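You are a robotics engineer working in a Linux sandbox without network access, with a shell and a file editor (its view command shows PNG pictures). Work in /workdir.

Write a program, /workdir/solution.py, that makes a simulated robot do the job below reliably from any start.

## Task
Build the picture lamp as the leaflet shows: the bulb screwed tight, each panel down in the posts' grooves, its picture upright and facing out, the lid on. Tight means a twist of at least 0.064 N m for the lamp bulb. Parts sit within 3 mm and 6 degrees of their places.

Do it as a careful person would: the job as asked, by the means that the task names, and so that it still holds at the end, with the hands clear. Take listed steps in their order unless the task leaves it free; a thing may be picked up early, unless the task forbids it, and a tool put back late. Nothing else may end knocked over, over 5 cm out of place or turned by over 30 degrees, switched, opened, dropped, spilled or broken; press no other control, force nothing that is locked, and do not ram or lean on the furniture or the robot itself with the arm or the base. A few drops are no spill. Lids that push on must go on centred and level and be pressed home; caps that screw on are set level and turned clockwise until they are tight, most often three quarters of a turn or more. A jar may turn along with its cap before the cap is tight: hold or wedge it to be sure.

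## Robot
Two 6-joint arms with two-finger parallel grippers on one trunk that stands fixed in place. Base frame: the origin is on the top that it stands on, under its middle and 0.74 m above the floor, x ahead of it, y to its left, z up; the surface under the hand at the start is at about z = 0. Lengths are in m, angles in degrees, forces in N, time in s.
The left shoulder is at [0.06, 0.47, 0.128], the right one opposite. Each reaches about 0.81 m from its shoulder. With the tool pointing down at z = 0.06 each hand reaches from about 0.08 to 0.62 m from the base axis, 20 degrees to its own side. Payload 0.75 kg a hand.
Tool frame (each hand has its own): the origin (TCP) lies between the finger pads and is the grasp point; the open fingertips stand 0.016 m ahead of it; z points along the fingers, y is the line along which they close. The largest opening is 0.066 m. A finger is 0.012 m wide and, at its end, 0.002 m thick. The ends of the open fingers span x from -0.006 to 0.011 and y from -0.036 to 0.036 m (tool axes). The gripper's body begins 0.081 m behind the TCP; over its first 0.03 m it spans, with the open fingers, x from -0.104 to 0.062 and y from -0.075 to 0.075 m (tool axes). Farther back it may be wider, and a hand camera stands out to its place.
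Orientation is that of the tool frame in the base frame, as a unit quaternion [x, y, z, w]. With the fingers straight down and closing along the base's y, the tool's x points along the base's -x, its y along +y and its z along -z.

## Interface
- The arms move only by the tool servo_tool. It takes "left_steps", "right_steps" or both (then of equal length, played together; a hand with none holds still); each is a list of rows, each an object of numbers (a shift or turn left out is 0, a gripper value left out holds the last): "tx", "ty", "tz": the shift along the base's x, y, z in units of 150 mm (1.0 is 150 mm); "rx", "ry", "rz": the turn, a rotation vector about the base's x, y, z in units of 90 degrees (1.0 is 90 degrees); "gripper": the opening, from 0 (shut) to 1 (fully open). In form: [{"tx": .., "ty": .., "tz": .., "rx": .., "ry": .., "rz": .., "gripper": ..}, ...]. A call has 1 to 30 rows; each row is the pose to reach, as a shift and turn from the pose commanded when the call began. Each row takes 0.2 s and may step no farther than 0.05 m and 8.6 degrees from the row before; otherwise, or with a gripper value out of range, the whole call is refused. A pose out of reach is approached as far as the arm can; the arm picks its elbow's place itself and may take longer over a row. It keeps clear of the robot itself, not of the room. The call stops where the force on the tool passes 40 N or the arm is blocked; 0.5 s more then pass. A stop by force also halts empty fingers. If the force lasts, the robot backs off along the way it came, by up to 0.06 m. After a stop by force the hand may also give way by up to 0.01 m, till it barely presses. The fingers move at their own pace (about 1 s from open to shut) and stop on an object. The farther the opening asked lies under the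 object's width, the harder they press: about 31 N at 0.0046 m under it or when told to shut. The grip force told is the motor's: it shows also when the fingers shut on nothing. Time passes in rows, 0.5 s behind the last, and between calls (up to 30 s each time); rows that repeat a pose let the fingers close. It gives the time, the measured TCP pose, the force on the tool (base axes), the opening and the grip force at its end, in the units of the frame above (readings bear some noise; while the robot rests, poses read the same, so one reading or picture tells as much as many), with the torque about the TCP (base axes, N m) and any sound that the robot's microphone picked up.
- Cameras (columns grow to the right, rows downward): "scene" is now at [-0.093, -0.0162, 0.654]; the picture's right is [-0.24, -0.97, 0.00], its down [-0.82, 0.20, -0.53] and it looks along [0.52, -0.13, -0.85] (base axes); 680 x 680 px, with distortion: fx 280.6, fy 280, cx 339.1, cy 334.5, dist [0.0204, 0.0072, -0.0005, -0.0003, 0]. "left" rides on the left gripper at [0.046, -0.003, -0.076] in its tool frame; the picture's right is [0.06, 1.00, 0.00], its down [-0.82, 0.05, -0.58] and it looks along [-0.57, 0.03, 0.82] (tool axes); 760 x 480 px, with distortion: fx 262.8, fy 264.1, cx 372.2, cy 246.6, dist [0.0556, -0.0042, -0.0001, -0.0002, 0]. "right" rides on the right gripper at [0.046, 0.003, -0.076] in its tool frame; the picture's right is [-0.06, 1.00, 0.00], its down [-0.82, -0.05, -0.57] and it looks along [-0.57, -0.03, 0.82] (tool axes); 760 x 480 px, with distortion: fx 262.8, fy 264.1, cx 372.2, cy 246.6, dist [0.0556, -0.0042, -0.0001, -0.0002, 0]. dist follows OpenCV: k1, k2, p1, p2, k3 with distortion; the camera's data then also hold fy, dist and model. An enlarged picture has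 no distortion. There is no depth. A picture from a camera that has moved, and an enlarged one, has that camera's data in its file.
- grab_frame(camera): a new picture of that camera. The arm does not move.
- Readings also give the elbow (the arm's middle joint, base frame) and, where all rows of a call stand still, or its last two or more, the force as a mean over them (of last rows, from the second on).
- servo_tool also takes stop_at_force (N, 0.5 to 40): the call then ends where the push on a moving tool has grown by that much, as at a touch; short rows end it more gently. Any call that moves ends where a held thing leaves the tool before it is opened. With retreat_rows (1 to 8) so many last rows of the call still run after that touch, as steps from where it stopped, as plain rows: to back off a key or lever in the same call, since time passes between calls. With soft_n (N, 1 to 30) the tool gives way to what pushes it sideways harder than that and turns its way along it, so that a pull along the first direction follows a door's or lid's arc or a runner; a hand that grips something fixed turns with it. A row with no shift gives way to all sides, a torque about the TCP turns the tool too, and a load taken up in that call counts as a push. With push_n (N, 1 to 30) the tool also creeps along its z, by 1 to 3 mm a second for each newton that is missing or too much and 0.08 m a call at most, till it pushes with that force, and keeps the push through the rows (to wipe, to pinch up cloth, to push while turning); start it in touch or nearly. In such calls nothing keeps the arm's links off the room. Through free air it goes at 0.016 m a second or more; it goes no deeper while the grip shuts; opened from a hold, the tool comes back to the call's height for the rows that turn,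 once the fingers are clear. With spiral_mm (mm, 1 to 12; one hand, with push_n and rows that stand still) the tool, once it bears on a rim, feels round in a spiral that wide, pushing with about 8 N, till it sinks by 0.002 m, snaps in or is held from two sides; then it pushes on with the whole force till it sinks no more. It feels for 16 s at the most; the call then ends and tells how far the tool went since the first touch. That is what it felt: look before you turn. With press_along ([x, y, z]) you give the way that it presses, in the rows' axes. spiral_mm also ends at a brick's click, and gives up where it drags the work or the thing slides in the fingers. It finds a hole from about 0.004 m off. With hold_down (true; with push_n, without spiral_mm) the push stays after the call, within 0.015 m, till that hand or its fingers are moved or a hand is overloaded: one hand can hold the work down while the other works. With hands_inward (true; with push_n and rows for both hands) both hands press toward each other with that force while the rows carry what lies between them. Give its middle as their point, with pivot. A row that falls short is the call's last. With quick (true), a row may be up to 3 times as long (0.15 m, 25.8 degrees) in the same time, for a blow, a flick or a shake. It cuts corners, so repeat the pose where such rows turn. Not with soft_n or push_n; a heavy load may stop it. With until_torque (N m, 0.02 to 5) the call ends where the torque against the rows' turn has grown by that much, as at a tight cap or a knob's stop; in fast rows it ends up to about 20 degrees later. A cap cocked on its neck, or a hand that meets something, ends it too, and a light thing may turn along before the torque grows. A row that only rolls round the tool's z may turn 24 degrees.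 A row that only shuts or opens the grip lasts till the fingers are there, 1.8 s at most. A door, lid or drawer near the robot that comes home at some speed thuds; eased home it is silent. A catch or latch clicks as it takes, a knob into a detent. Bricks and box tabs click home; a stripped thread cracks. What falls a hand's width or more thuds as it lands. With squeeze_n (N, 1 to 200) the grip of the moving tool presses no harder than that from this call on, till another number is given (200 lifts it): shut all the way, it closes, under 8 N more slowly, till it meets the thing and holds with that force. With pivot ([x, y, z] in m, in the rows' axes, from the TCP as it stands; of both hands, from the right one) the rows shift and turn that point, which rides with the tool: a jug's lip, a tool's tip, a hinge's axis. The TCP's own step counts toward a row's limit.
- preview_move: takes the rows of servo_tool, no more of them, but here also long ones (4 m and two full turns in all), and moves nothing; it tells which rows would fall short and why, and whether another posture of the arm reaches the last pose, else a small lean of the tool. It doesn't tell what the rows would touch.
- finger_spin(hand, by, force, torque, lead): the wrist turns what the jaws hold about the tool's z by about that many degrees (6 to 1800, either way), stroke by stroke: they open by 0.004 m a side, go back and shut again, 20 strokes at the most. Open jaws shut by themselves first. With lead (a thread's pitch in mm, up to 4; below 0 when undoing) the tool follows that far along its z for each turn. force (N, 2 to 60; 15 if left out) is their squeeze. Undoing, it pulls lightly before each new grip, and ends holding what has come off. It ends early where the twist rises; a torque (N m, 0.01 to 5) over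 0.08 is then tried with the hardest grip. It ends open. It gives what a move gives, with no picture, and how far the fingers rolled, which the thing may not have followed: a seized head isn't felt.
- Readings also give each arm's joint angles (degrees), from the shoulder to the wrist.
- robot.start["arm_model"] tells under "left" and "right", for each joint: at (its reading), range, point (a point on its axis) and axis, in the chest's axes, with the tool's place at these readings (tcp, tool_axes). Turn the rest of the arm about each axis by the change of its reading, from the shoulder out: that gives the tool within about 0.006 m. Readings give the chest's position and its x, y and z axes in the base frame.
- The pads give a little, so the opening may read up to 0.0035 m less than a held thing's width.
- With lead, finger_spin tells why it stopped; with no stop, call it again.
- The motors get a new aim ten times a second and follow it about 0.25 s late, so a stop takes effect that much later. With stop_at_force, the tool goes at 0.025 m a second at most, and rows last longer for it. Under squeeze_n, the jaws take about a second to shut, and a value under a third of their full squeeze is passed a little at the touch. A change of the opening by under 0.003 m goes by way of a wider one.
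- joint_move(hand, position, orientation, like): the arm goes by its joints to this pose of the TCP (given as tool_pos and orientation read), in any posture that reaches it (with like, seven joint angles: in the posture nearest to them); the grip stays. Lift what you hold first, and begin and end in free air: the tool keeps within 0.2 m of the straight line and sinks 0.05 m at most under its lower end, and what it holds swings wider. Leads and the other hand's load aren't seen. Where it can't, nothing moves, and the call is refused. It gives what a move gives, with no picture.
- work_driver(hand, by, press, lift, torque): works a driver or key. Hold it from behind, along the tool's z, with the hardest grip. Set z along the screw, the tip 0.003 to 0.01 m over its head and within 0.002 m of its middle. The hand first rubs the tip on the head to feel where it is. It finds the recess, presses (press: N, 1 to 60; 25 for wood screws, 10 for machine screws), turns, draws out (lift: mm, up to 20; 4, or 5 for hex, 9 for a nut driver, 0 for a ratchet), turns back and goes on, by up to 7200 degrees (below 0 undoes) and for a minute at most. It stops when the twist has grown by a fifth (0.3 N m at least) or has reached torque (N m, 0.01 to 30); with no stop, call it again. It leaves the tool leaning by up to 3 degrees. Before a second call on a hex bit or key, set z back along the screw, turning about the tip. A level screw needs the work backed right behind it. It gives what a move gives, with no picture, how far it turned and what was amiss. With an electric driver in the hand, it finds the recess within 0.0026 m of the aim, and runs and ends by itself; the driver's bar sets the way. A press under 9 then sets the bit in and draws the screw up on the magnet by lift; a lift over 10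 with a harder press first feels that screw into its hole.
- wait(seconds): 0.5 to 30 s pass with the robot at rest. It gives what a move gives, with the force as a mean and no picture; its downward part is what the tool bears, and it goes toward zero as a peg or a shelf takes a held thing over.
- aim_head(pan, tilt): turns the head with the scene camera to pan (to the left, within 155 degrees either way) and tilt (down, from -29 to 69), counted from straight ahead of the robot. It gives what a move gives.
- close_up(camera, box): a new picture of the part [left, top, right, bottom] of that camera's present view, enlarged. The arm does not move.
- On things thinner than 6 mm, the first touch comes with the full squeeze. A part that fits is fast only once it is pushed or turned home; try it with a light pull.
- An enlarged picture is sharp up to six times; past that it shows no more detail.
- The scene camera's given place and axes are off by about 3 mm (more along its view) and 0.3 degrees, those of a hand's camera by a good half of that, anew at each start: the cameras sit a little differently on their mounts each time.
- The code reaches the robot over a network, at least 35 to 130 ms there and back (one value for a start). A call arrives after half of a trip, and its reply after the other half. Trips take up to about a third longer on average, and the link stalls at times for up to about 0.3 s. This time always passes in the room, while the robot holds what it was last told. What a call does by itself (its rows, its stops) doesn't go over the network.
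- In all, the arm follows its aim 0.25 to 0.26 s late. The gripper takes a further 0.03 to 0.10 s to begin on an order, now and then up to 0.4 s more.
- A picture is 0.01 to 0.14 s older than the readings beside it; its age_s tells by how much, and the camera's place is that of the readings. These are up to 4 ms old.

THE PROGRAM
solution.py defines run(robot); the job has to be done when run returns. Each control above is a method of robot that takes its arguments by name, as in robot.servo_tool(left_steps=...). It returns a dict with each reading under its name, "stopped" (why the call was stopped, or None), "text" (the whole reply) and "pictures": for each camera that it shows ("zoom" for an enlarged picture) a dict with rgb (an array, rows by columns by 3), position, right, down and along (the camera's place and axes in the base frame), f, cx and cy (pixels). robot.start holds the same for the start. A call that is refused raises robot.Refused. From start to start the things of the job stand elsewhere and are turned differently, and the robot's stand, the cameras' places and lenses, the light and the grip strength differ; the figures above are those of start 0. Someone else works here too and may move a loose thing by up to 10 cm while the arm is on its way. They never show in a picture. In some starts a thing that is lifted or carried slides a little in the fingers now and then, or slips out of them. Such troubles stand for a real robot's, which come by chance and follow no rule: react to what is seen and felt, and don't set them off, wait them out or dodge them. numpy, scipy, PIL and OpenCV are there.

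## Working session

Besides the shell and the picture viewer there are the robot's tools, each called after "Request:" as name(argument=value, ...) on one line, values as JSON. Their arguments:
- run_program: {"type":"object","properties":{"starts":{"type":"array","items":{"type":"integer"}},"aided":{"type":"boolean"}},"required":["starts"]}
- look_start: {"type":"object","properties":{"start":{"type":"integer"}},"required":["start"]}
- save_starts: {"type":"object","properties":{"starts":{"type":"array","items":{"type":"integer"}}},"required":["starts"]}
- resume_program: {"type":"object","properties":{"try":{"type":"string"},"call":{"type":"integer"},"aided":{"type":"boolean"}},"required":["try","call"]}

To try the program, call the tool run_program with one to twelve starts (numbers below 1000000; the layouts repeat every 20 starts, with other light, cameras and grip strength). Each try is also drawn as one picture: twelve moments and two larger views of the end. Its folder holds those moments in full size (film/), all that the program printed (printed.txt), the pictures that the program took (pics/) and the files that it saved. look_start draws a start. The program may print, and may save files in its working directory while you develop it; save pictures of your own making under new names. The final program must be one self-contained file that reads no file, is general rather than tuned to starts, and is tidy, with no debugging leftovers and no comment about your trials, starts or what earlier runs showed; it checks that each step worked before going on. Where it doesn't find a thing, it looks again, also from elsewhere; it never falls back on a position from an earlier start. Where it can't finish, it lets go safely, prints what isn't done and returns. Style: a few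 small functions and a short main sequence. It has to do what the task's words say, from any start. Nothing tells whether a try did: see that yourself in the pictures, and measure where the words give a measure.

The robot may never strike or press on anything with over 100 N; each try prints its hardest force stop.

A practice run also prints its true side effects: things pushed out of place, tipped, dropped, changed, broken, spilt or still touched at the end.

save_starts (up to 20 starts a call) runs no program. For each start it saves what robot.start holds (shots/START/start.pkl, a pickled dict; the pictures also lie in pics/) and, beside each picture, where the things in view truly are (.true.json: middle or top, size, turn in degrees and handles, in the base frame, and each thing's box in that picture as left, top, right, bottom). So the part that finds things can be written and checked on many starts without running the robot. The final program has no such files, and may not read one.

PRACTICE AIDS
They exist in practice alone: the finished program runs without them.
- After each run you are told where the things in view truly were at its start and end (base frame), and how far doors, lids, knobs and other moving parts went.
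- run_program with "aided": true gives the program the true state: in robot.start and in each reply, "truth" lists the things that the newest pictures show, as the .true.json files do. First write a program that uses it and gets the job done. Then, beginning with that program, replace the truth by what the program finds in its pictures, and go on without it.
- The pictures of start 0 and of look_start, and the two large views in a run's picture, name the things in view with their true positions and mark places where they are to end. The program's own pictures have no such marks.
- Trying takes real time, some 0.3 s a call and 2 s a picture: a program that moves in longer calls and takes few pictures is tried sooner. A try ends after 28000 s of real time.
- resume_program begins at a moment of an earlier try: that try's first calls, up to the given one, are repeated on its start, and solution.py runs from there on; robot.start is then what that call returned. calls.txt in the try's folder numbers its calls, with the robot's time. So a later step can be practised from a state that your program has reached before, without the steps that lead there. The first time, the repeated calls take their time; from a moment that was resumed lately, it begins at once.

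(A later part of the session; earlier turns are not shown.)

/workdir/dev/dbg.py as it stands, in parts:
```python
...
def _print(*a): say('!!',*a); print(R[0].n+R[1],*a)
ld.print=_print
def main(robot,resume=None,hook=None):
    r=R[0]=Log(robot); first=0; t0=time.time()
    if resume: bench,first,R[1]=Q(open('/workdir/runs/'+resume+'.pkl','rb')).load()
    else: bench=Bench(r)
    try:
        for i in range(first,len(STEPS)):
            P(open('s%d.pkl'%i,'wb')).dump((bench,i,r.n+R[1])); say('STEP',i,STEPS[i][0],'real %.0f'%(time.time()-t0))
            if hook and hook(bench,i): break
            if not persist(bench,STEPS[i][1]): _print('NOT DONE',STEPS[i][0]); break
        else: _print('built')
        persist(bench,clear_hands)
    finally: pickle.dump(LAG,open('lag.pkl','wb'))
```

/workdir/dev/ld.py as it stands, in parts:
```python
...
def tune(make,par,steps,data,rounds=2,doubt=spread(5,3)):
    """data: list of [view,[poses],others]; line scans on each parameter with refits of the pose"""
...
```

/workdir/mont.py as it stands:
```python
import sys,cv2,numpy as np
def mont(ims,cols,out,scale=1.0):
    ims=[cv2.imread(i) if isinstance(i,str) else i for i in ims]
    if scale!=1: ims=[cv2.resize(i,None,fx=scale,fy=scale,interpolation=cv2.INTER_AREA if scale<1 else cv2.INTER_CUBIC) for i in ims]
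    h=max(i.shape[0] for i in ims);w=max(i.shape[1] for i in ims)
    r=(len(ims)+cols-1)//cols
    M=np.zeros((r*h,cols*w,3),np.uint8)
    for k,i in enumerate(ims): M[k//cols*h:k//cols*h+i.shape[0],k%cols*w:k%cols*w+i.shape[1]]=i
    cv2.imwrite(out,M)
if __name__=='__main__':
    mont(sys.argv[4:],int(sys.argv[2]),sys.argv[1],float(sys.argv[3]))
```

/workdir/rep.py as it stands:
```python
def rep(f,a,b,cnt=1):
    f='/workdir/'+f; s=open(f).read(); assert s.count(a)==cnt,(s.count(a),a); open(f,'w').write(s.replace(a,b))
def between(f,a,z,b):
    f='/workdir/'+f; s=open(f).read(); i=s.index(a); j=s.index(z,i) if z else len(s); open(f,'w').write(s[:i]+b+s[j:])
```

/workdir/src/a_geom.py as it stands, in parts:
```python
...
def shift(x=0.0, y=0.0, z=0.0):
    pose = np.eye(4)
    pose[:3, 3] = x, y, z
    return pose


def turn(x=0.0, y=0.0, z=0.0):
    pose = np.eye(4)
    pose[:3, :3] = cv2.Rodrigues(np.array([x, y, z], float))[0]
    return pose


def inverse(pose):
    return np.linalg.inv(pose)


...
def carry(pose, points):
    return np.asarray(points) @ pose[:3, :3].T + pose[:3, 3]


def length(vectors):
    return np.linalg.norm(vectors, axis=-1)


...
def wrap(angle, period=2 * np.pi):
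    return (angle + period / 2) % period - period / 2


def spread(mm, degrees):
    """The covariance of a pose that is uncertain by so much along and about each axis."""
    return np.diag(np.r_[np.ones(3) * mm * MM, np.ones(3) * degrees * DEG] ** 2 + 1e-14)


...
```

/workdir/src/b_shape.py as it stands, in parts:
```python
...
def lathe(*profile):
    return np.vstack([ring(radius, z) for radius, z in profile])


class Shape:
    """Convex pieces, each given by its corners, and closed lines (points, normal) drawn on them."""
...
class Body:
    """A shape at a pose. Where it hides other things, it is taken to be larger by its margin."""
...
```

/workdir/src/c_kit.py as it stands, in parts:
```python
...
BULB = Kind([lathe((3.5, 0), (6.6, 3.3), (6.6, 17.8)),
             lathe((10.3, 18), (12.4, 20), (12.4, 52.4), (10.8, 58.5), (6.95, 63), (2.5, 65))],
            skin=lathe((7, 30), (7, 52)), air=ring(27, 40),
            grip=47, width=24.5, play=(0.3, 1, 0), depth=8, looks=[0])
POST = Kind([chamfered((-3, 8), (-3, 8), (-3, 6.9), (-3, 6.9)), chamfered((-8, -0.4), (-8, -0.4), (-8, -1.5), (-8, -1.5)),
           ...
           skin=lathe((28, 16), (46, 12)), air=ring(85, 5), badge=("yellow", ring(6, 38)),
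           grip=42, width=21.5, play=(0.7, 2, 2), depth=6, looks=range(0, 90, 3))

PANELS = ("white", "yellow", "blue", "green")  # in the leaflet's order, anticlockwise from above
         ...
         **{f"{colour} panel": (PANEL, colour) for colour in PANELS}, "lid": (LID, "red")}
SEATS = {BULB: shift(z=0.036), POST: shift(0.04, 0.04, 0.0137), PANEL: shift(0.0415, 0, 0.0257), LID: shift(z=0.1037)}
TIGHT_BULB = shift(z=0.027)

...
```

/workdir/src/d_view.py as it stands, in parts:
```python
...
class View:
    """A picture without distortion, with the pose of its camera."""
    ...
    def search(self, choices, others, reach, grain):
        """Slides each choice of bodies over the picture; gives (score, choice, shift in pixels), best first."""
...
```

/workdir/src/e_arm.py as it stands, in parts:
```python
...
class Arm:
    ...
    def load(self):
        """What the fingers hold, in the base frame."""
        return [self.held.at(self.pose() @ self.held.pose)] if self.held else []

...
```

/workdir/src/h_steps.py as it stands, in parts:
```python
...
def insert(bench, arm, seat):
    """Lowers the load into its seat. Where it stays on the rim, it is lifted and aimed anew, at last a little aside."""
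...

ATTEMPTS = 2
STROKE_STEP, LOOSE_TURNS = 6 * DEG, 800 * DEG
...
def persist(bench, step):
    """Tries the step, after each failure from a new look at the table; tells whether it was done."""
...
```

View /workdir/v/a.png

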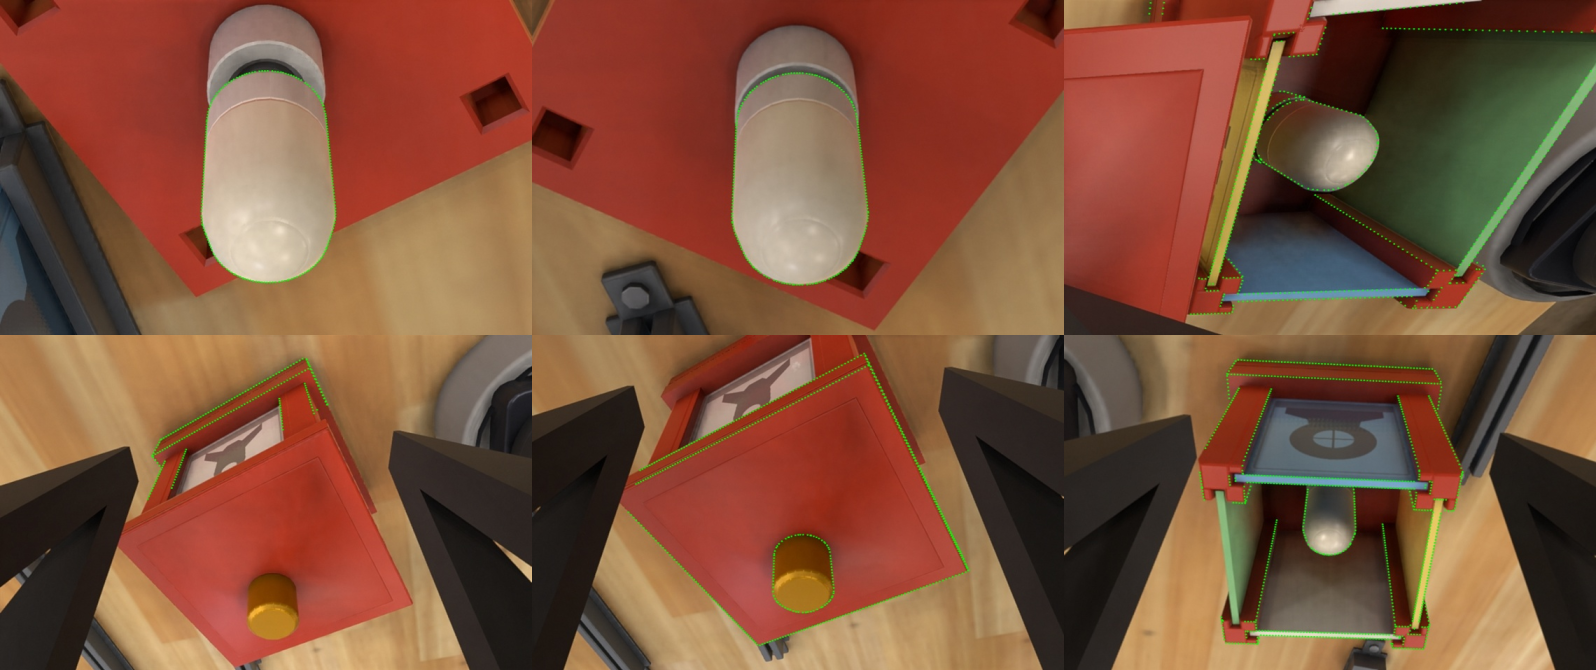

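```bash
cd /workdir; cat >> dev/ld.py <<'E'
def loadfit(f):
    k=pickle.load(open(f,'rb')); P=k['pose']
    v=View(dict(position=P[:3,3],right=P[:3,0],down=P[:3,1],along=P[:3,2],f=k['focal'][0],fy=k['focal'][1],cx=k['centre'][0],cy=k['centre'][1],rgb=cv2.imdecode(k['rgb'],1))); v.k=k
    sh=lambda n:PARTS[n][0] if n in PARTS else dict(finger=FINGER,rack=RACK)[n]
    if 'bodies' in k: v.bodies=[Body(n,sh(n),p) for n,p in k['bodies']]; v.others=[Body(n,sh(n),p,m) for n,p,m in k['others']]
    return v
def fits(pat,runs):
    import re
    return [d+'/'+l.split()[1]+'.pkl' for d in sorted(glob.glob('/workdir/runs/'+runs)) for l in open(d+'/dev.txt') if re.search(pat,l) and l.split()[1][0]=='f']
E
cat > t2.py <<'E'
import sys; sys.path.insert(0,'dev')
from ld import *
import json
T=set()
for f in glob.glob('shots/*/pics/*.true.json'):
    for t in json.load(open(f))['things']:
        if any(k in t['name'] for k in('panel','post','lamp')): T.add((t['name'].split()[-1],t['tilt'],t['yaw'] if 'panel' in t['name'] else 0))
print(sorted(T))
D=[]
for f in fits('is_seated bulb','0[12][890]*'):
    v=loadfit(f); p=v.bodies[0].pose
    if p[2,3]<.032: D.append([v,[p@shift(z=.0003)],v.others,spread(.03,.05)])
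for f in fits('pick bulb 1','0[12][890]*')[:6]:
    v=loadfit(f); D.append([v,[v.k['move']@v.bodies[0].pose],v.others,spread([3,3,3],.1)])
def make(r0,z0,r1,z1,z2,r3,z3,r4,z4,r5): return Shape([lathe((3.5,0),(6.6,3.3),(6.6,z0-.2)),lathe((r0,z0),(r1,z1),(r1,z2),(r3,z3),(r4,z4),(r5,65))])
tune(make,dict(r0=10.3,z0=18,r1=12.4,z1=20,z2=52.4,r3=10.8,z3=58.5,r4=6.95,z4=63,r5=2.5),dict(r4=.5,r3=.3,z2=1,r1=.15,z1=.7,r0=.5,r5=1),3)
E
OMP_NUM_THREADS=1 python t2.py
```

```text
[('base', 0, 0), ('base', 1, 0), ('bulb', 0, 0), ('lid', 0, 0), ('panel', 2, -90.0), ('post', 0, 0)]Traceback (most recent call last):
  File "/workdir/t2.py", line 10, in <module>
    for f in fits('is_seated bulb','0[12][890]*'):
             ~~~~^^^^^^^^^^^^^^^^^^^^^^^^^^^^^^^^
  File "/workdir/dev/ld.py", line 50, in fits
    return [d+'/'+l.split()[1]+'.pkl' for d in sorted(glob.glob('/workdir/runs/'+runs)) for l in open(d+'/dev.txt') if re.search(pat,l) and l.split()[1][0]=='f']
                                                                                                 ~~~~^^^^^^^^^^^^^^
FileNotFoundError: [Errno 2] No such file or directory: '/workdir/runs/010_start0/dev.txt'
```

```bash
cd /workdir; sed -i "s#for d in sorted(glob.glob('/workdir/runs/'+runs)) for l#for d in sorted(glob.glob('/workdir/runs/'+runs)) if glob.glob(d+'/dev.txt') for l#" dev/ld.py; OMP_NUM_THREADS=1 python t2.py; grep -l '"tilt": 1,' shots/*/pics/*scene*.true.json
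```

```text
[('base', 0, 0), ('base', 1, 0), ('bulb', 0, 0), ('lid', 0, 0), ('panel', 2, -90.0), ('post', 0, 0)]
shots/3/pics/000_scene.true.jsonTraceback (most recent call last):
  File "/workdir/t2.py", line 16, in <module>
    tune(make,dict(r0=10.3,z0=18,r1=12.4,z1=20,z2=52.4,r3=10.8,z3=58.5,r4=6.95,z4=63,r5=2.5),dict(r4=.5,r3=.3,z2=1,r1=.15,z1=.7,r0=.5,r5=1),3)
    ~~~~^^^^^^^^^^^^^^^^^^^^^^^^^^^^^^^^^^^^^^^^^^^^^^^^^^^^^^^^^^^^^^^^^^^^^^^^^^^^^^^^^^^^^^^^^^^^^^^^^^^^^^^^^^^^^^^^^^^^^^^^^^^^^^^^^^^^^^
  File "/workdir/dev/ld.py", line 32, in tune
    xs=par[k]+st*np.arange(-2,3)/(1+rd*.7); ys=np.array([ev({**par,k:x}) for x in xs]); i=ys.argmax()
                                                         ~~^^^^^^^^^^^^^
  File "/workdir/dev/ld.py", line 26, in ev
    for D in data:
             ^^^^
TypeError: 'int' object is not iterable
```

```bash
cd /workdir; sed -i "s/r5=1),3)/r5=1),D,3)/" t2.py; OMP_NUM_THREADS=1 python t2.py
```

```text
[('base', 0, 0), ('base', 1, 0), ('bulb', 0, 0), ('lid', 0, 0), ('panel', 2, -90.0), ('post', 0, 0)]
{'r0': 10.8, 'z0': 18, 'r1': 12.51, 'z1': 19.92, 'z2': 52.86, 'r3': 10.92, 'z3': 58.5, 'r4': 7.95, 'z4': 63, 'r5': 1.43} 0.749
{'r0': 10.21, 'z0': 18, 'r1': 12.54, 'z1': 19.92, 'z2': 52.88, 'r3': 11.13, 'z3': 58.5, 'r4': 7.9, 'z4': 63, 'r5': 0.91} 0.867
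{'r0': 10.42, 'z0': 18, 'r1': 12.55, 'z1': 19.89, 'z2': 52.81, 'r3': 11.16, 'z3': 58.5, 'r4': 7.63, 'z4': 63, 'r5': 1.74} 0.882
```

```bash
cd /workdir; python - <<'E'
from rep import *
between('src/c_kit.py','lathe((10.3, 18)','],\n','lathe((10.4, 18), (12.5, 19.9), (12.5, 52.8), (11.15, 58.5), (7.65, 63), (1.8, 65))')
rep('src/c_kit.py','LID: shift(z=0.1037)','LID: shift(z=0.1017)')
rep('src/c_kit.py','depth=6, looks','depth=8, looks')
rep('src/c_kit.py','TIGHT_BULB = shift(z=0.027)','TIGHT_BULB = shift(z=0.0273)')
rep('src/h_steps.py','ATTEMPTS = 2','ATTEMPTS = 3')
rep('dev/dbg.py','''        persist(bench,clear_hands)
''','''        persist(bench,clear_hands)
        judge(r)
''')
rep('dev/dbg.py','def main(','''def judge(r):
    r.aim_head(pan=0,tilt=55); o=r.grab_frame(camera='scene'); T=o.get('truth')
    if not T: return
    T=T['things'] if isinstance(T,dict) else T
    for t in T:
        if t['name']=='leaflet': cv2.imwrite('leaflet.jpg',r.close_up(camera='scene',box=t['box'])['pictures']['zoom']['rgb'][:,:,::-1])
    b=next(t for t in T if t['name']=='lamp base'); B=inverse(shift(*b['centre'][:2])@turn(z=b['yaw']*DEG)); bad=[]; n=0; sides={}
    for t in T:
        k=t['name'].split()[-1]; p=carry(B,t['centre'])*1e3; y=t['yaw']-b['yaw']; a=np.degrees(np.arctan2(p[1],p[0]))
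        if k=='post': e=length([abs(p[0])-40,abs(p[1])-40,p[2]-62]); ey=wrap(y-a+45,360)
        elif k=='panel': e=length([abs(p[:2]).max()-41.5,abs(p[:2]).min(),p[2]-67]); ey=wrap(y-a-90,360); sides[PANELS.index(t['name'].split()[0])]=round(a/90)
        elif k=='lid': e=length(p-[0,0,123]); ey=wrap(y,90)
        elif k=='bulb': e=length(p-[0,0,60]); ey=0; by=wrap(y,90)
        else: continue
        n+=1
        if e>2.5 or abs(ey)>5 or t['tilt']>3: bad.append((t['name'],round(e,1),round(ey),t['tilt']))
    _print('JUDGE',n,'seen; bad',bad,'order',len({(s-i)%4 for i,s in sides.items()})==1)
def main(''')
E
cat > sm.py <<'E'
import sys,glob,re,numpy as np,collections
np.set_printoptions(precision=2,suppress=True,linewidth=200)
S=collections.defaultdict(list)
for pat in sys.argv[1:]:
  for d in sorted(glob.glob('runs/'+pat+'*')):
    step=''
    for l in open(d+'/dev.txt'):
        w=l.split()
        if len(w)<2: continue
        v=[float(x) for x in re.search(r'\[(.*?)\]',l).group(1).split()] if '[' in l and '!!' not in l else None
        if w[1]=='STEP': step='post' if 'post' in l else 'panel' if 'panel' in l else 'lid' if 'lid' in l else 'bulb' if 'bulb' in l else 'base'
        elif ' found ' in l and w[1][0]=='f': S[w[2]+' '+step].append((float(w[w.index('found')+1]),v,d[5:8]+'_'+d.split('start')[1]+'/'+w[1]))
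        elif w[1] in('dip','seated','entered','pressed'): S[w[1]+' '+step].append((1,v,d[5:8]+'_'+d.split('start')[1]+':'+w[0]))
for k in sorted(S):
    f=np.array([s[0] for s in S[k]]); V=np.array([s[1] for s in S[k]]); i=np.abs(V-np.median(V,0)).max(1).argmax()
    print(k,len(f),*(['found %.2f min %.2f'%(np.median(f),f.min()),S[k][f.argmin()][2]] if f.min()<1 else []),'med',*np.median(V,0).round(1),'sd',*V.std(0).round(1),'worst',*V[i].round(1),S[k][i][2])
E
```

```text
(no output)
```

Request:
run_program(starts=[21,22,23,24,25,26,27,28,29,30], aided=true)

```text
start 21: the program ran to its end; ended at 741 s after 404 calls; force stops 0; side effects: none; picture: runs/021_start21/film.png
truly, at the start (base frame, m): lamp base middle [0.382, -0.02, 0.022], turned -83.0 degrees; corner post middle [0.24, -0.132, 0.053], turned 90.0 degrees; corner post middle [0.24, -0.179, 0.053], turned 90.0 degrees; corner post middle [0.24, -0.226, 0.053], turned 0.0 degrees; corner post middle [0.24, -0.273, 0.053], turned -90.0 degrees; white picture panel middle [0.371, 0.11, 0.044], turned -90.0 degrees; yellow picture panel middle [0.241, 0.215, 0.044], turned -90.0 degrees; blue picture panel middle [0.241, 0.11, 0.044], turned -90.0 degrees; green picture panel middle [0.371, 0.215, 0.044], turned -90.0 degrees; lamp lid middle [0.373, -0.245, 0.021], turned -14.0 degrees; lamp bulb middle [0.188, -0.221, 0.033], turned 29.0 degrees; wiring chart middle [0.47, -0.446, 0.098], turned 0.0 degrees; leaflet middle [0.642, -0.095, 0.133], turned -77.0 degrees; sun gear middle [0.32, 0.445, 0.028], turned -90.0 degrees; gearbox crank middle [0.41, 0.45, 0.016], turned -20.0 degrees
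truly, at the end (base frame, m): lamp base middle [0.176, 0.0, 0.022], turned -48.0 degrees; corner post middle [0.18, 0.057, 0.062], turned 42.0 degrees; corner post middle [0.12, 0.004, 0.062], turned 132.0 degrees; corner post middle [0.233, -0.003, 0.062], turned -48.0 degrees; corner post middle [0.173, -0.056, 0.062], turned -138.0 degrees; white picture panel middle [0.145, -0.028, 0.067], turned -48.0 degrees; yellow picture panel middle [0.204, -0.031, 0.067], turned 42.0 degrees; green picture panel middle [0.149, 0.031, 0.067], turned -138.0 degrees; lamp lid middle [0.176, 0.0, 0.123], turned -48.0 degrees; sun gear middle [0.32, 0.445, 0.028], turned -90.0 degrees; shaft cap middle [0.24, 0.455, 0.006], turned 0.0 degrees; planet gear middle [0.298, 0.509, 0.009], turned -68.0 degrees; wiring chart middle [0.47, -0.446, 0.098], turned 0.0 degrees; gearbox crank middle [0.41, 0.45, 0.016], turned -20.0 degrees; planet gear middle [0.232, 0.529, 0.009], turned -68.0 degrees; middle carrier middle [0.383, 0.532, 0.02], turned -70.0 degrees
400 built
404 JUDGE 8 seen; bad [] order True

start 22: the program ran to its end; ended at 708 s after 402 calls; force stops 0; side effects: none; picture: runs/021_start22/film.png
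truly, at the start (base frame, m): lamp base middle [0.257, -0.011, 0.022], turned 103.0 degrees; corner post middle [0.24, -0.132, 0.053], turned 90.0 degrees; corner post middle [0.24, -0.179, 0.053], turned 90.0 degrees; corner post middle [0.24, -0.226, 0.053], turned 0.0 degrees; corner post middle [0.24, -0.273, 0.053], turned -90.0 degrees; white picture panel middle [0.371, 0.11, 0.044], turned -90.0 degrees; yellow picture panel middle [0.241, 0.215, 0.044], turned -90.0 degrees; blue picture panel middle [0.241, 0.11, 0.044], turned -90.0 degrees; green picture panel middle [0.371, 0.215, 0.044], turned -90.0 degrees; lamp lid middle [0.412, -0.197, 0.021], turned 88.0 degrees; lamp bulb middle [0.104, -0.277, 0.033], turned 84.0 degrees; leaflet middle [0.602, -0.062, 0.133], turned -92.0 degrees; wiring chart middle [0.47, -0.446, 0.098], turned 0.0 degrees
truly, at the end (base frame, m): lamp base middle [0.171, -0.005, 0.022], turned 133.0 degrees; corner post middle [0.173, 0.052, 0.062], turned 45.0 degrees; corner post middle [0.114, -0.003, 0.062], turned 133.0 degrees; corner post middle [0.227, -0.007, 0.062], turned -47.0 degrees; corner post middle [0.169, -0.061, 0.062], turned -137.0 degrees; white picture panel middle [0.201, 0.023, 0.067], turned 133.0 degrees; yellow picture panel middle [0.143, 0.025, 0.067], turned -137.0 degrees; blue picture panel middle [0.141, -0.033, 0.067], turned -48.0 degrees; green picture panel middle [0.2, -0.035, 0.067], turned 43.0 degrees; lamp lid middle [0.171, -0.004, 0.123], turned 133.0 degrees; sun gear middle [0.32, 0.445, 0.028], turned -90.0 degrees; shaft cap middle [0.24, 0.455, 0.006], turned 0.0 degrees; wiring chart middle [0.47, -0.446, 0.098], turned 0.0 degrees; planet gear middle [0.298, 0.509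, 0.009], turned -68.0 degrees; planet gear middle [0.232, 0.529, 0.009], turned -68.0 degrees; gearbox crank middle [0.41, 0.45, 0.016], turned -20.0 degrees
398 built
402 JUDGE 9 seen; bad [] order True

start 23: the simulator could not run this start; take another

start 24: the program ran to its end; ended at 585 s after 349 calls; force stops 1, the hardest at 51 N; side effects: none; picture: runs/021_start24/film.png
truly, at the start (base frame, m): lamp base middle [0.273, -0.019, 0.022], turned 177.0 degrees; corner post middle [0.24, -0.132, 0.053], turned 90.0 degrees; corner post middle [0.24, -0.179, 0.053], turned 90.0 degrees; corner post middle [0.24, -0.226, 0.053], turned 0.0 degrees; corner post middle [0.24, -0.273, 0.053], turned -90.0 degrees; white picture panel middle [0.371, 0.11, 0.044], turned -90.0 degrees; yellow picture panel middle [0.241, 0.215, 0.044], turned -90.0 degrees; blue picture panel middle [0.241, 0.11, 0.044], turned -90.0 degrees; green picture panel middle [0.371, 0.215, 0.044], turned -90.0 degrees; lamp lid middle [0.399, -0.183, 0.021], turned -91.0 degrees; lamp bulb middle [0.492, -0.265, 0.033], turned 110.0 degrees; leaflet middle [0.642, 0.038, 0.133], turned -78.0 degrees; wiring chart middle [0.47, -0.446, 0.098], turned 0.0 degrees; sun gear middle [0.32, 0.445, 0.028], turned -90.0 degrees; gearbox crank middle [0.41, 0.45, 0.016], turned -20.0 degrees; shaft cap middle [0.24, 0.455, 0.006], turned 0.0 degrees
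truly, at the end (base frame, m): lamp base middle [0.175, 0.0, 0.022], turned 126.0 degrees; corner post middle [0.184, 0.056, 0.062], turned 36.0 degrees; corner post middle [0.119, 0.008, 0.062], turned 126.0 degrees; corner post middle [0.231, -0.009, 0.062], turned -54.0 degrees; corner post middle [0.167, -0.056, 0.062], turned -143.0 degrees; white picture panel middle [0.142, -0.025, 0.067], turned -54.0 degrees; yellow picture panel middle [0.239, 0.216, 0.044], turned -90.0 degrees; blue picture panel middle [0.241, 0.11, 0.044], turned -90.0 degrees; green picture panel middle [0.371, 0.215, 0.044], turned -90.0 degrees; lamp lid middle [0.399, -0.183, 0.021], turned -91.0 degrees; lamp bulb middle [0.175, 0.0, 0.06], turned 147.0 degrees; sun gear middle [0.32, 0.445, 0.028], turned -90.0 degrees; shaft cap middle [0.24, 0.455, 0.006], turned 0.0 degrees; planet gear middle [0.298, 0.509, 0.009], turned -68.0 degrees; wiring chart middle [0.47, -0.446, 0.098], turned 0.0 degrees; gearbox crank middle [0.41, 0.45, 0.016], turned -20.0 degrees
293 Trouble: the left arm was stopped: stopped in row 8 (left hand): the force on the tool passed its limit at 51 N (the readings are from after the stop); the commanded pose is now the measured one
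316 Trouble: the yellow panel is not where it was expected
345 Trouble: the fingers did not get the yellow panel
345 NOT DONE the yellow panel
349 JUDGE 10 seen; bad [('yellow picture panel', np.float64(195.4), 107, 2), ('blue picture panel', np.float64(94.4), 121, 2), ('green picture panel', np.float64(251.5), 132, 2), ('lamp lid', np.float64(306.7), -37, 0)] order False

start 25: the program ran to its end; ended at 708 s after 408 calls; force stops 0; side effects: none; picture: runs/021_start25/film.png
truly, at the start (base frame, m): lamp base middle [0.246, -0.073, 0.022], turned 162.0 degrees; corner post middle [0.24, -0.182, 0.053], turned 90.0 degrees; corner post middle [0.24, -0.229, 0.053], turned 90.0 degrees; corner post middle [0.24, -0.276, 0.053], turned 0.0 degrees; corner post middle [0.24, -0.323, 0.053], turned -90.0 degrees; white picture panel middle [0.371, 0.06, 0.044], turned -90.0 degrees; yellow picture panel middle [0.241, 0.165, 0.044], turned -90.0 degrees; blue picture panel middle [0.241, 0.06, 0.044], turned -90.0 degrees; green picture panel middle [0.371, 0.165, 0.044], turned -90.0 degrees; lamp lid middle [0.405, -0.283, 0.021], turned 162.0 degrees; lamp bulb middle [0.288, -0.389, 0.033], turned -160.0 degrees; middle carrier middle [0.383, 0.482, 0.02], turned -70.0 degrees; output carrier middle [0.368, 0.6, 0.03], turned -90.0 degrees; gearbox crank middle [0.41, 0.4, 0.016], turned -20.0 degrees; thumb nut middle [0.475, 0.495, 0.009], turned 0.0 degrees; sun gear middle [0.32, 0.395, 0.028], turned -90.0 degrees
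truly, at the end (base frame, m): lamp base middle [0.155, -0.003, 0.022], turned 101.0 degrees; corner post middle [0.108, 0.028, 0.062], turned 101.0 degrees; corner post middle [0.202, -0.035, 0.062], turned -79.0 degrees; corner post middle [0.124, -0.05, 0.062], turned -169.0 degrees; white picture panel middle [0.163, -0.044, 0.067], turned 12.0 degrees; green picture panel middle [0.115, -0.012, 0.067], turned -79.0 degrees; lamp lid middle [0.155, -0.004, 0.123], turned 101.0 degrees; sun gear middle [0.32, 0.395, 0.028], turned -90.0 degrees; shaft cap middle [0.24, 0.405, 0.006], turned 0.0 degrees; planet gear middle [0.298, 0.459, 0.009], turned -68.0 degrees; planet gear middle [0.232, 0.479, 0.009], turned -68.0 degrees; gearbox crank middle [0.41, 0.4, 0.016], turned -20.0 degrees; middle carrier middle [0.383, 0.482, 0.02], turned -70.0 degrees; planet gear middle [0.298, 0.527, 0.009], turned -79.0 degrees; planet gear middle [0.232, 0.547, 0.009], turned -79.0 degrees; wiring chart middle [0.47, -0.496, 0.098], turned 0.0 degrees
404 built
408 JUDGE 7 seen; bad [] order True

start 26: the program crashed; ended at 731 s after 405 calls; force stops 0; side effects: none; picture: runs/021_start26/film.png
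truly, at the start (base frame, m): lamp base middle [0.07, 0.17, 0.022], turned -117.0 degrees; corner post middle [0.24, 0.068, 0.053], turned 90.0 degrees; corner post middle [0.24, 0.021, 0.053], turned 90.0 degrees; corner post middle [0.24, -0.026, 0.053], turned 0.0 degrees; corner post middle [0.24, -0.073, 0.053], turned -90.0 degrees; white picture panel middle [0.371, 0.31, 0.044], turned -90.0 degrees; yellow picture panel middle [0.241, 0.415, 0.044], turned -90.0 degrees; blue picture panel middle [0.241, 0.31, 0.044], turned -90.0 degrees; green picture panel middle [0.371, 0.415, 0.044], turned -90.0 degrees; lamp lid middle [0.364, 0.072, 0.021], turned 150.0 degrees; lamp bulb middle [0.362, -0.096, 0.033], turned -101.0 degrees; wiring chart middle [0.47, -0.246, 0.098], turned 0.0 degrees; sun gear middle [0.32, 0.645, 0.028], turned -90.0 degrees; gearbox crank middle [0.41, 0.65, 0.016], turned -20.0 degrees; shaft cap middle [0.24, 0.655, 0.006], turned 0.0 degrees; planet gear middle [0.298, 0.709, 0.009], turned -68.0 degrees
truly, at the end (base frame, m): lamp base middle [0.158, -0.008, 0.022], turned 177.0 degrees; corner post middle [0.12, 0.034, 0.062], turned 86.0 degrees; corner post middle [0.2, 0.03, 0.062], turned -3.0 degrees; corner post middle [0.116, -0.046, 0.062], turned 177.0 degrees; corner post middle [0.195, -0.05, 0.062], turned -93.0 degrees; white picture panel middle [0.116, -0.006, 0.067], turned -93.0 degrees; yellow picture panel middle [0.155, -0.049, 0.067], turned -3.0 degrees; blue picture panel middle [0.199, -0.01, 0.067], turned 87.0 degrees; green picture panel middle [0.16, 0.033, 0.067], turned 177.0 degrees; lamp lid middle [0.158, -0.008, 0.123], turned 177.0 degrees; wiring chart middle [0.47, -0.246,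 0.098], turned 0.0 degrees; sun gear middle [0.32, 0.645, 0.028], turned -90.0 degrees; shaft cap middle [0.24, 0.655, 0.006], turned 0.0 degrees; gearbox crank middle [0.41, 0.65, 0.016], turned -20.0 degrees; leaflet middle [0.601, 0.168, 0.133], turned -87.0 degrees
401 built
Traceback (most recent call last):
  File "solution.py", line 3, in run
    def run(robot): main(robot)
                    ~~~~^^^^^^^
  File "/workdir/dev/dbg.py", line 66, in main
    judge(r)
    ~~~~~^^^
  File "/workdir/dev/dbg.py", line 43, in judge
    if t['name']=='leaflet': cv2.imwrite('leaflet.jpg',r.close_up(camera='scene',box=t['box'])['pictures']['zoom']['rgb'][:,:,::-1])
                                                                                     ~^^^^^^^
KeyError: 'box'

start 27: the program ran to its end; ended at 744 s after 423 calls; force stops 0; side effects: none; picture: runs/021_start27/film.png
truly, at the start (base frame, m): lamp base middle [0.338, -0.069, 0.022], turned 163.0 degrees; corner post middle [0.24, -0.182, 0.053], turned 90.0 degrees; corner post middle [0.24, -0.229, 0.053], turned 90.0 degrees; corner post middle [0.24, -0.276, 0.053], turned 0.0 degrees; corner post middle [0.24, -0.323, 0.053], turned -90.0 degrees; white picture panel middle [0.371, 0.06, 0.044], turned -90.0 degrees; yellow picture panel middle [0.241, 0.165, 0.044], turned -90.0 degrees; blue picture panel middle [0.241, 0.06, 0.044], turned -90.0 degrees; green picture panel middle [0.371, 0.165, 0.044], turned -90.0 degrees; lamp lid middle [0.096, -0.238, 0.021], turned -71.0 degrees; lamp bulb middle [0.324, -0.237, 0.033], turned 136.0 degrees; leaflet middle [0.543, -0.019, 0.133], turned -87.0 degrees; wiring chart middle [0.47, -0.496, 0.098], turned 0.0 degrees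; sun gear middle [0.32, 0.395, 0.028], turned -90.0 degrees; gearbox crank middle [0.41, 0.4, 0.016], turned -20.0 degrees; shaft cap middle [0.24, 0.405, 0.006], turned 0.0 degrees
truly, at the end (base frame, m): lamp base middle [0.165, -0.003, 0.022], turned 105.0 degrees; corner post middle [0.116, 0.025, 0.062], turned 105.0 degrees; corner post middle [0.214, -0.031, 0.062], turned -75.0 degrees; corner post middle [0.137, -0.052, 0.062], turned -165.0 degrees; white picture panel middle [0.177, -0.043, 0.067], turned 16.0 degrees; green picture panel middle [0.126, -0.013, 0.067], turned -75.0 degrees; lamp lid middle [0.166, -0.002, 0.123], turned -75.0 degrees; lamp bulb middle [0.165, -0.003, 0.06], turned 136.0 degrees; sun gear middle [0.32, 0.395, 0.028], turned -90.0 degrees; shaft cap middle [0.24, 0.405, 0.006], turned 0.0 degrees; planet gear middle [0.298, 0.459, 0.009], turned -68.0 degrees; planet gear middle [0.232, 0.479, 0.009], turned -68.0 degrees; gearbox crank middle [0.41, 0.4, 0.016], turned -20.0 degrees; middle carrier middle [0.383, 0.482, 0.02], turned -70.0 degrees; planet gear middle [0.298, 0.527, 0.009], turned -79.0 degrees; wiring chart middle [0.47, -0.496, 0.098], turned 0.0 degrees
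25 Trouble: the right arm was stopped: stopped in row 2 (right hand): the held thing left the tool; the commanded pose is now the measured one
419 built
423 JUDGE 10 seen; bad [] order True

start 28: the program ran to its end; ended at 738 s after 403 calls; force stops 0; side effects: none; picture: runs/021_start28/film.png
truly, at the start (base frame, m): lamp base middle [0.382, 0.006, 0.022], turned 58.0 degrees; corner post middle [0.24, -0.082, 0.053], turned 90.0 degrees; corner post middle [0.24, -0.129, 0.053], turned 90.0 degrees; corner post middle [0.24, -0.176, 0.053], turned 0.0 degrees; corner post middle [0.24, -0.223, 0.053], turned -90.0 degrees; white picture panel middle [0.371, 0.16, 0.044], turned -90.0 degrees; yellow picture panel middle [0.241, 0.265, 0.044], turned -90.0 degrees; blue picture panel middle [0.241, 0.16, 0.044], turned -90.0 degrees; green picture panel middle [0.371, 0.265, 0.044], turned -90.0 degrees; lamp lid middle [0.109, -0.108, 0.021], turned -71.0 degrees; lamp bulb middle [0.325, -0.222, 0.033], turned 14.0 degrees; wiring chart middle [0.47, -0.396, 0.098], turned 0.0 degrees; leaflet middle [0.601, 0.018, 0.133], turned -97.0 degrees; sun gear middle [0.32, 0.495, 0.028], turned -90.0 degrees; gearbox crank middle [0.41, 0.5, 0.016], turned -20.0 degrees; shaft cap middle [0.24, 0.505, 0.006], turned 0.0 degrees
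truly, at the end (base frame, m): lamp base middle [0.198, 0.004, 0.022], turned 27.0 degrees; corner post middle [0.215, 0.058, 0.062], turned 29.0 degrees; corner post middle [0.144, 0.022, 0.062], turned 117.0 degrees; corner post middle [0.252, -0.013, 0.062], turned -63.0 degrees; corner post middle [0.181, -0.049, 0.062], turned -153.0 degrees; white picture panel middle [0.161, -0.014, 0.067], turned -63.0 degrees; yellow picture panel middle [0.217, -0.033, 0.067], turned 27.0 degrees; blue picture panel middle [0.235, 0.024, 0.067], turned 117.0 degrees; green picture panel middle [0.179, 0.041, 0.067], turned -153.0 degrees; lamp lid middle [0.198, 0.005, 0.123], turned -63.0 degrees; lamp bulb middle [0.198, 0.004, 0.06], turned 27.0 degrees; sun gear middle [0.32, 0.495, 0.028], turned -90.0 degrees; wiring chart middle [0.47, -0.396, 0.098], turned 0.0 degrees; shaft cap middle [0.24, 0.505, 0.006], turned 0.0 degrees; gearbox crank middle [0.41, 0.5, 0.016], turned -20.0 degrees; planet gear middle [0.298, 0.559, 0.009], turned -68.0 degrees
399 built
403 JUDGE 10 seen; bad [] order True

start 29: the program ran to its end; ended at 730 s after 416 calls; force stops 0; side effects: none; picture: runs/021_start29/film.png
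truly, at the start (base frame, m): lamp base middle [0.332, -0.059, 0.022], turned 97.0 degrees; corner post middle [0.24, -0.082, 0.053], turned 90.0 degrees; corner post middle [0.24, -0.129, 0.053], turned 90.0 degrees; corner post middle [0.24, -0.176, 0.053], turned 0.0 degrees; corner post middle [0.24, -0.223, 0.053], turned -90.0 degrees; white picture panel middle [0.371, 0.16, 0.044], turned -90.0 degrees; yellow picture panel middle [0.241, 0.265, 0.044], turned -90.0 degrees; blue picture panel middle [0.241, 0.16, 0.044], turned -90.0 degrees; green picture panel middle [0.371, 0.265, 0.044], turned -90.0 degrees; lamp lid middle [0.376, -0.207, 0.021], turned -154.0 degrees; lamp bulb middle [0.092, -0.225, 0.033], turned -33.0 degrees; leaflet middle [0.57, -0.066, 0.133], turned -88.0 degrees; wiring chart middle [0.47, -0.396, 0.098], turned 0.0 degrees; sun gear middle [0.32, 0.495, 0.028], turned -90.0 degrees
truly, at the end (base frame, m): lamp base middle [0.174, 0.0, 0.022], turned 132.0 degrees; corner post middle [0.177, 0.057, 0.062], turned 42.0 degrees; corner post middle [0.118, 0.003, 0.062], turned 131.0 degrees; corner post middle [0.231, -0.002, 0.062], turned -48.0 degrees; corner post middle [0.172, -0.056, 0.062], turned -138.0 degrees; white picture panel middle [0.143, -0.028, 0.067], turned -48.0 degrees; yellow picture panel middle [0.202, -0.03, 0.067], turned 42.0 degrees; blue picture panel middle [0.205, 0.028, 0.067], turned 132.0 degrees; green picture panel middle [0.147, 0.031, 0.067], turned -138.0 degrees; lamp lid middle [0.174, 0.001, 0.123], turned -138.0 degrees; wiring chart middle [0.47, -0.396, 0.098], turned 0.0 degrees; sun gear middle [0.32, 0.495, 0.028], turned -90.0 degrees; shaft cap middle [0.24, 0.505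, 0.006], turned 0.0 degrees; gearbox crank middle [0.41, 0.5, 0.016], turned -20.0 degrees; planet gear middle [0.298, 0.559, 0.009], turned -68.0 degrees; planet gear middle [0.232, 0.579, 0.009], turned -68.0 degrees
26 Trouble: the right arm was stopped: stopped in row 1 (right hand): the held thing left the tool; the commanded pose is now the measured one
412 built
416 JUDGE 9 seen; bad [] order True

start 30: the program ran to its end; ended at 758 s after 429 calls; force stops 1, the hardest at 54 N; side effects: none; picture: runs/021_start30/film.png
truly, at the start (base frame, m): lamp base middle [0.136, -0.011, 0.022], turned 81.0 degrees; corner post middle [0.24, -0.132, 0.053], turned 90.0 degrees; corner post middle [0.24, -0.179, 0.053], turned 90.0 degrees; corner post middle [0.24, -0.226, 0.053], turned 0.0 degrees; corner post middle [0.24, -0.273, 0.053], turned -90.0 degrees; white picture panel middle [0.371, 0.11, 0.044], turned -90.0 degrees; yellow picture panel middle [0.241, 0.215, 0.044], turned -90.0 degrees; blue picture panel middle [0.241, 0.11, 0.044], turned -90.0 degrees; green picture panel middle [0.371, 0.215, 0.044], turned -90.0 degrees; lamp lid middle [0.346, -0.111, 0.021], turned -98.0 degrees; lamp bulb middle [0.324, -0.311, 0.033], turned 71.0 degrees; wiring chart middle [0.47, -0.446, 0.098], turned 0.0 degrees; leaflet middle [0.638, -0.064, 0.133], turned -81.0 degrees; sun gear middle [0.32, 0.445, 0.028], turned -90.0 degrees
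truly, at the end (base frame, m): lamp base middle [0.172, -0.004, 0.022], turned 131.0 degrees; corner post middle [0.177, 0.053, 0.062], turned 41.0 degrees; corner post middle [0.116, 0.0, 0.062], turned 131.0 degrees; corner post middle [0.229, -0.008, 0.062], turned -49.0 degrees; corner post middle [0.168, -0.06, 0.062], turned -139.0 degrees; white picture panel middle [0.2, -0.035, 0.067], turned 41.0 degrees; blue picture panel middle [0.146, 0.028, 0.067], turned -139.0 degrees; green picture panel middle [0.141, -0.031, 0.067], turned -49.0 degrees; lamp lid middle [0.173, -0.004, 0.123], turned -49.0 degrees; sun gear middle [0.32, 0.445, 0.028], turned -90.0 degrees; shaft cap middle [0.24, 0.455, 0.006], turned 0.0 degrees; planet gear middle [0.298, 0.509, 0.009], turned -68.0 degrees; wiring chart middle [0.47, -0.446, 0.098], turned 0.0 degrees; planet gear middle [0.232, 0.529, 0.009], turned -68.0 degrees; gearbox crank middle [0.41, 0.45, 0.016], turned -20.0 degrees; middle carrier middle [0.383, 0.532, 0.02], turned -70.0 degrees
294 Trouble: the left arm was stopped: stopped in row 8 (left hand): the force on the tool passed its limit at 54 N (the readings are from after the stop); the commanded pose is now the measured one
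425 built
429 JUDGE 8 seen; bad [] order True
```

```bash
cd /workdir; python sm.py 021; sed -n '/STEP 9/,$p' runs/021_start24/dev.txt | tr -s ' ' | cut -c1-150; sed -n '/STEP 9/,/STEP 10/p' runs/021_start30/dev.txt | tr -s ' ' | cut -c1-150 | head -12; ls runs/021_start23 | tail -5;  tail -5 runs/021_start23/dev.txt
```

```text
dip bulb 9 med 0.0 -0.2 -3.9 -0.3 0.3 0.0 sd 0.5 0.4 0.6 0.5 0.2 0.1 worst 0.8 -0.7 -3.9 -1.5 0.9 0.0 021_27:79
dip lid 8 med 0.2 0.0 -5.0 -0.2 0.3 0.0 sd 0.6 0.7 1.5 0.3 0.5 0.1 worst 0.5 0.1 -2.1 -0.2 0.1 0.2 021_22:389
dip panel 33 med 0.0 -0.3 -4.3 -0.1 0.0 0.0 sd 0.5 0.6 1.1 0.6 0.6 0.1 worst 0.3 -0.2 -6.9 0.5 1.2 -0.2 021_30:279
dip post 36 med 0.0 0.2 -3.4 0.1 0.0 0.0 sd 0.4 0.4 1.5 0.3 0.4 0.2 worst -0.1 -0.0 -7.3 -0.4 0.5 -0.3 021_21:160
entered bulb 9 med -0.4 sd 0.5 worst -1.1 021_30:68
entered lid 8 med -0.2 sd 0.4 worst -1.0 021_30:417
entered panel 33 med 70.6 sd 0.8 worst 68.7 021_29:324
entered post 36 med 0.0 sd 0.5 worst -0.9 021_30:200
l base 30 found 0.87 min 0.75 021_24/f002 med -0.4 -0.2 0.1 -0.2 0.0 0.1 sd 3.0 4.4 1.6 0.7 1.1 1.3 worst 0.3 -19.3 8.1 -3.8 -0.9 3.8 021_24/f002
l lid 7 found 0.88 min 0.67 021_26/f097 med 0.1 0.0 -0.2 0.1 -0.1 0.1 sd 0.5 1.8 0.6 0.2 0.1 0.4 worst 1.1 5.1 1.2 -0.3 -0.1 1.0 021_26/f092
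l panel 279 found 0.83 min 0.36 021_24/f071 med 0.0 0.0 -0.1 0.0 0.0 0.0 sd 2.4 1.5 1.5 0.4 0.5 0.3 worst 19.2 11.8 -2.3 2.3 -3.2 0.2 021_25/f058
l post 16 found 0.78 min 0.68 021_26/f042 med 0.3 0.0 -0.0 0.0 -0.0 0.0 sd 0.7 1.4 0.4 0.3 0.1 0.5 worst 2.2 4.0 0.1 0.1 -0.1 1.9 021_26/f028
pressed bulb 9 med -0.4 sd 0.5 worst -1.1 021_25:60
pressed lid 8 med -0.3 sd 0.3 worst -1.0 021_30:418
pressed panel 39 med -1.5 sd 5.8 worst 13.6 021_28:336
pressed post 36 med -0.1 sd 0.5 worst -1.1 021_26:170
r base 28 found 0.89 min 0.72 021_21/f006 med -0.2 -0.1 0.0 -0.1 -0.1 0.0 sd 2.6 5.5 1.9 0.6 0.9 1.3 worst 2.5 17.0 -0.2 0.8 -3.9 6.4 021_29/f002
r bulb 172 found 0.87 min 0.67 021_21/f014 med 0.0 -0.1 0.0 0.0 0.0 0.0 sd 1.5 1.9 0.8 0.4 0.4 0.7 worst 1.1 14.2 1.9 2.0 -1.5 -0.3 021_28/f008
r lid 49 found 0.89 min 0.67 021_21/f095 med 0.1 0.2 0.0 0.0 0.0 0.0 sd 1.3 1.1 0.9 0.3 0.2 0.7 worst 6.2 1.2 3.2 -0.2 -0.3 0.9 021_25/f092
r post 272 found 0.82 min 0.67 021_21/f039 med 0.1 0.1 0.0 0.0 0.0 0.0 sd 1.2 1.0 0.7 0.2 0.2 0.8 worst 0.4 1.4 -6.4 0.0 0.1 0.2 021_28/f030
seated bulb 18 med -0.3 -0.2 0.4 0.0 0.0 0.0 sd 0.3 0.2 0.5 0.1 0.1 0.2 worst 0.8 -0.3 -0.2 0.2 -0.1 0.0 021_26:149
seated lid 8 med 0.0 0.2 0.1 -0.2 0.3 0.0 sd 0.3 0.5 0.5 0.3 0.3 0.2 worst 0.1 0.0 -0.8 -0.4 -0.0 0.3 021_25:404
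seated panel 33 med 0.1 0.0 0.8 0.0 -0.1 0.0 sd 0.3 0.1 0.8 0.1 0.4 0.1 worst -0.1 0.0 -1.1 0.0 -0.1 0.0 021_25:375
seated post 36 med 0.3 0.2 -0.6 0.0 0.1 0.2 sd 0.6 0.5 0.7 0.1 0.3 0.8 worst -0.4 -0.0 0.5 0.0 0.1 -1.9 021_27:194
287 STEP 9 the yellow panel real 745
287 pick yellow panel left cost 0.2 lean 0 [245. 217.9 3.7]
290 f068 l pick yellow panel 1 found 0.47 197 [ 3.1 2.5 2.1 0.7 1.9 -0.1] gap 65.6
292 f069 l pick yellow panel 1 found 0.78 175 [-3. -0.7 -6.1 0.1 -0.4 0.5] gap 21.1
293 !! Trouble: the left arm was stopped: stopped in row 8 (left hand): the force on the tool passed its limit at 51 N (the readings are from after th
313 f070 survey [175.8 0.1] {'lid': 0.84, 'bll': 0.66, 'grl': 0.76, 'yel': 0.69}
313 pick yellow panel left cost 0.3 lean 0 [239.3 216. 3.5]
316 f071 l pick yellow panel 1 found 0.36 193 [ 6.5 0.1 -0.7 -0.1 0.2 -1.8] gap 65.6
316 !! Trouble: the yellow panel is not where it was expected
336 f072 survey [175.8 0.1] {'lid': 0.82, 'bll': 0.66, 'grl': 0.76, 'yel': 0.69}
336 pick yellow panel left cost 0.3 lean 0 [239.3 215.9 3.5]
339 f073 l pick yellow panel 1 found 0.48 209 [ 7. 1.6 5.6 -0.7 2. 1.9] gap 65.6
341 f074 l pick yellow panel 1 found 0.75 175 [-1.8 2.8 -6.6 -0.6 -0.6 -0.6] gap 21.4
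345 !! Trouble: the fingers did not get the yellow panel
345 !! NOT DONE the yellow panel
349 !! JUDGE 10 seen; bad [('yellow picture panel', np.float64(195.4), 107, 2), ('blue picture panel', np.float64(94.4), 121, 2), ('green picture pane
288 STEP 9 the yellow panel real 739
288 pick yellow panel left cost 0.2 lean 0 [240.1 216.7 3.7]
291 f068 l pick yellow panel 1 found 0.89 265 [12.8 -3.4 6. 0.2 3.1 -0.3] gap 65.9
293 f069 l pick yellow panel 1 found 0.77 182 [-2.6 -0.8 -5.7 0.1 -0.7 -0.1] gap 21.5
294 !! Trouble: the left arm was stopped: stopped in row 8 (left hand): the force on the tool passed its limit at 54 N (the readings are from after th
314 f070 survey [170.2 -3.3] {'lid': 0.89, 'bll': 0.76, 'grl': 0.8, 'yel': 0.8}
314 pick yellow panel left cost 0.2 lean 0 [240.1 216.3 3.3]
317 f071 l pick yellow panel 1 found 0.82 196 [ 1.6 -0.5 -2.1 -0.2 0.7 -0.3] gap 65.9
319 f072 l pick yellow panel 1 found 0.80 212 [-0.7 0.3 1.6 -0.1 0.6 0.3] gap 21.2
325 f073 l check_load yellow panel 1 found 0.87 210 [-0.8 0.2 -2.8 0.4 0.2 -0.2] gap 2.1
326 f074 l sight_lamp base 7 found 0.80 821 [1.4 1.9 0.1 0.3 0.5 0.4] gap 2.1
328 f075 l check_load yellow panel 1 found 0.89 213 [-0. 0. -0.5 -0. -0. -0. ] gap 2.1ls: cannot access 'runs/021_start23': No such file or directory
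tail: cannot open 'runs/021_start23/dev.txt' for reading: No such file or directory
```

```bash
cd /workdir; sed -i "s/S\[w\[2\]+' '+step\]/S[w[3]+' '+step]/" sm.py; R=runs/021_start24; python mont.py v/a.png 3 0.7 $R/f068.jpg $R/f069.jpg $R/f071.jpg runs/021_start30/f068.jpg runs/021_start30/f069.jpg runs/021_start30/f072.jpg; cat dev/rl.py | head -30
```

```text
import pickle,json,cv2,numpy as np,glob
def readlog(d):
    f=open(d+'/log.pkl','rb'); L=[]
    while True:
        try: L.append(pickle.load(f))
        except EOFError: return L
def pic(path):
    p=json.load(open(path[:-4]+'.json'))
    for k in('position','right','down','along','dist'):
        if k in p: p[k]=np.array(p[k],float)
    p['rgb']=cv2.imread(path)[:,:,::-1].copy(); return p
def plot(series,out,cols=3,w=520,h=300):
    # series: list of (title,[(x,y),...])
    ims=[]; C=[(200,0,0),(0,0,220),(0,150,0),(160,0,160),(0,140,200),(80,80,80)]
    for t,S in series:
        im=np.full((h,w,3),255,np.uint8); X=np.concatenate([np.ravel(s[0]) for s in S]); Y=np.concatenate([np.ravel(s[1]) for s in S])
        x0,x1,y0,y1=X.min(),X.max()+1e-9,Y.min(),Y.max()+1e-9
        f=lambda x,y:np.c_[50+(np.array(x)-x0)/(x1-x0)*(w-60),h-25-(np.array(y)-y0)/(y1-y0)*(h-50)].astype(np.int32)
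        for v in np.linspace(y0,y1,5):
            a=f([x0,x1],[v,v]); cv2.line(im,a[0],a[1],(220,220,220)); cv2.putText(im,'%.2f'%v,(0,a[0][1]+4),0,.4,0)
        for v in np.linspace(x0,x1,5):
            a=f([v,v],[y0,y1]); cv2.line(im,a[0],a[1],(220,220,220)); cv2.putText(im,'%.2f'%v,(a[0][0]-35,h-8),0,.4,0)
        for i,s in enumerate(S):
            a=f(s[0],s[1])
            if len(s)<3: cv2.polylines(im,[a],False,C[i%6],1,cv2.LINE_AA)
            for p in a: cv2.circle(im,p,2,C[i%6],-1)
        cv2.putText(im,t,(60,15),0,.5,0); ims.append(im)
    import sys; sys.path.insert(0,'/workdir'); from mont import mont; mont(ims,cols,out)
```

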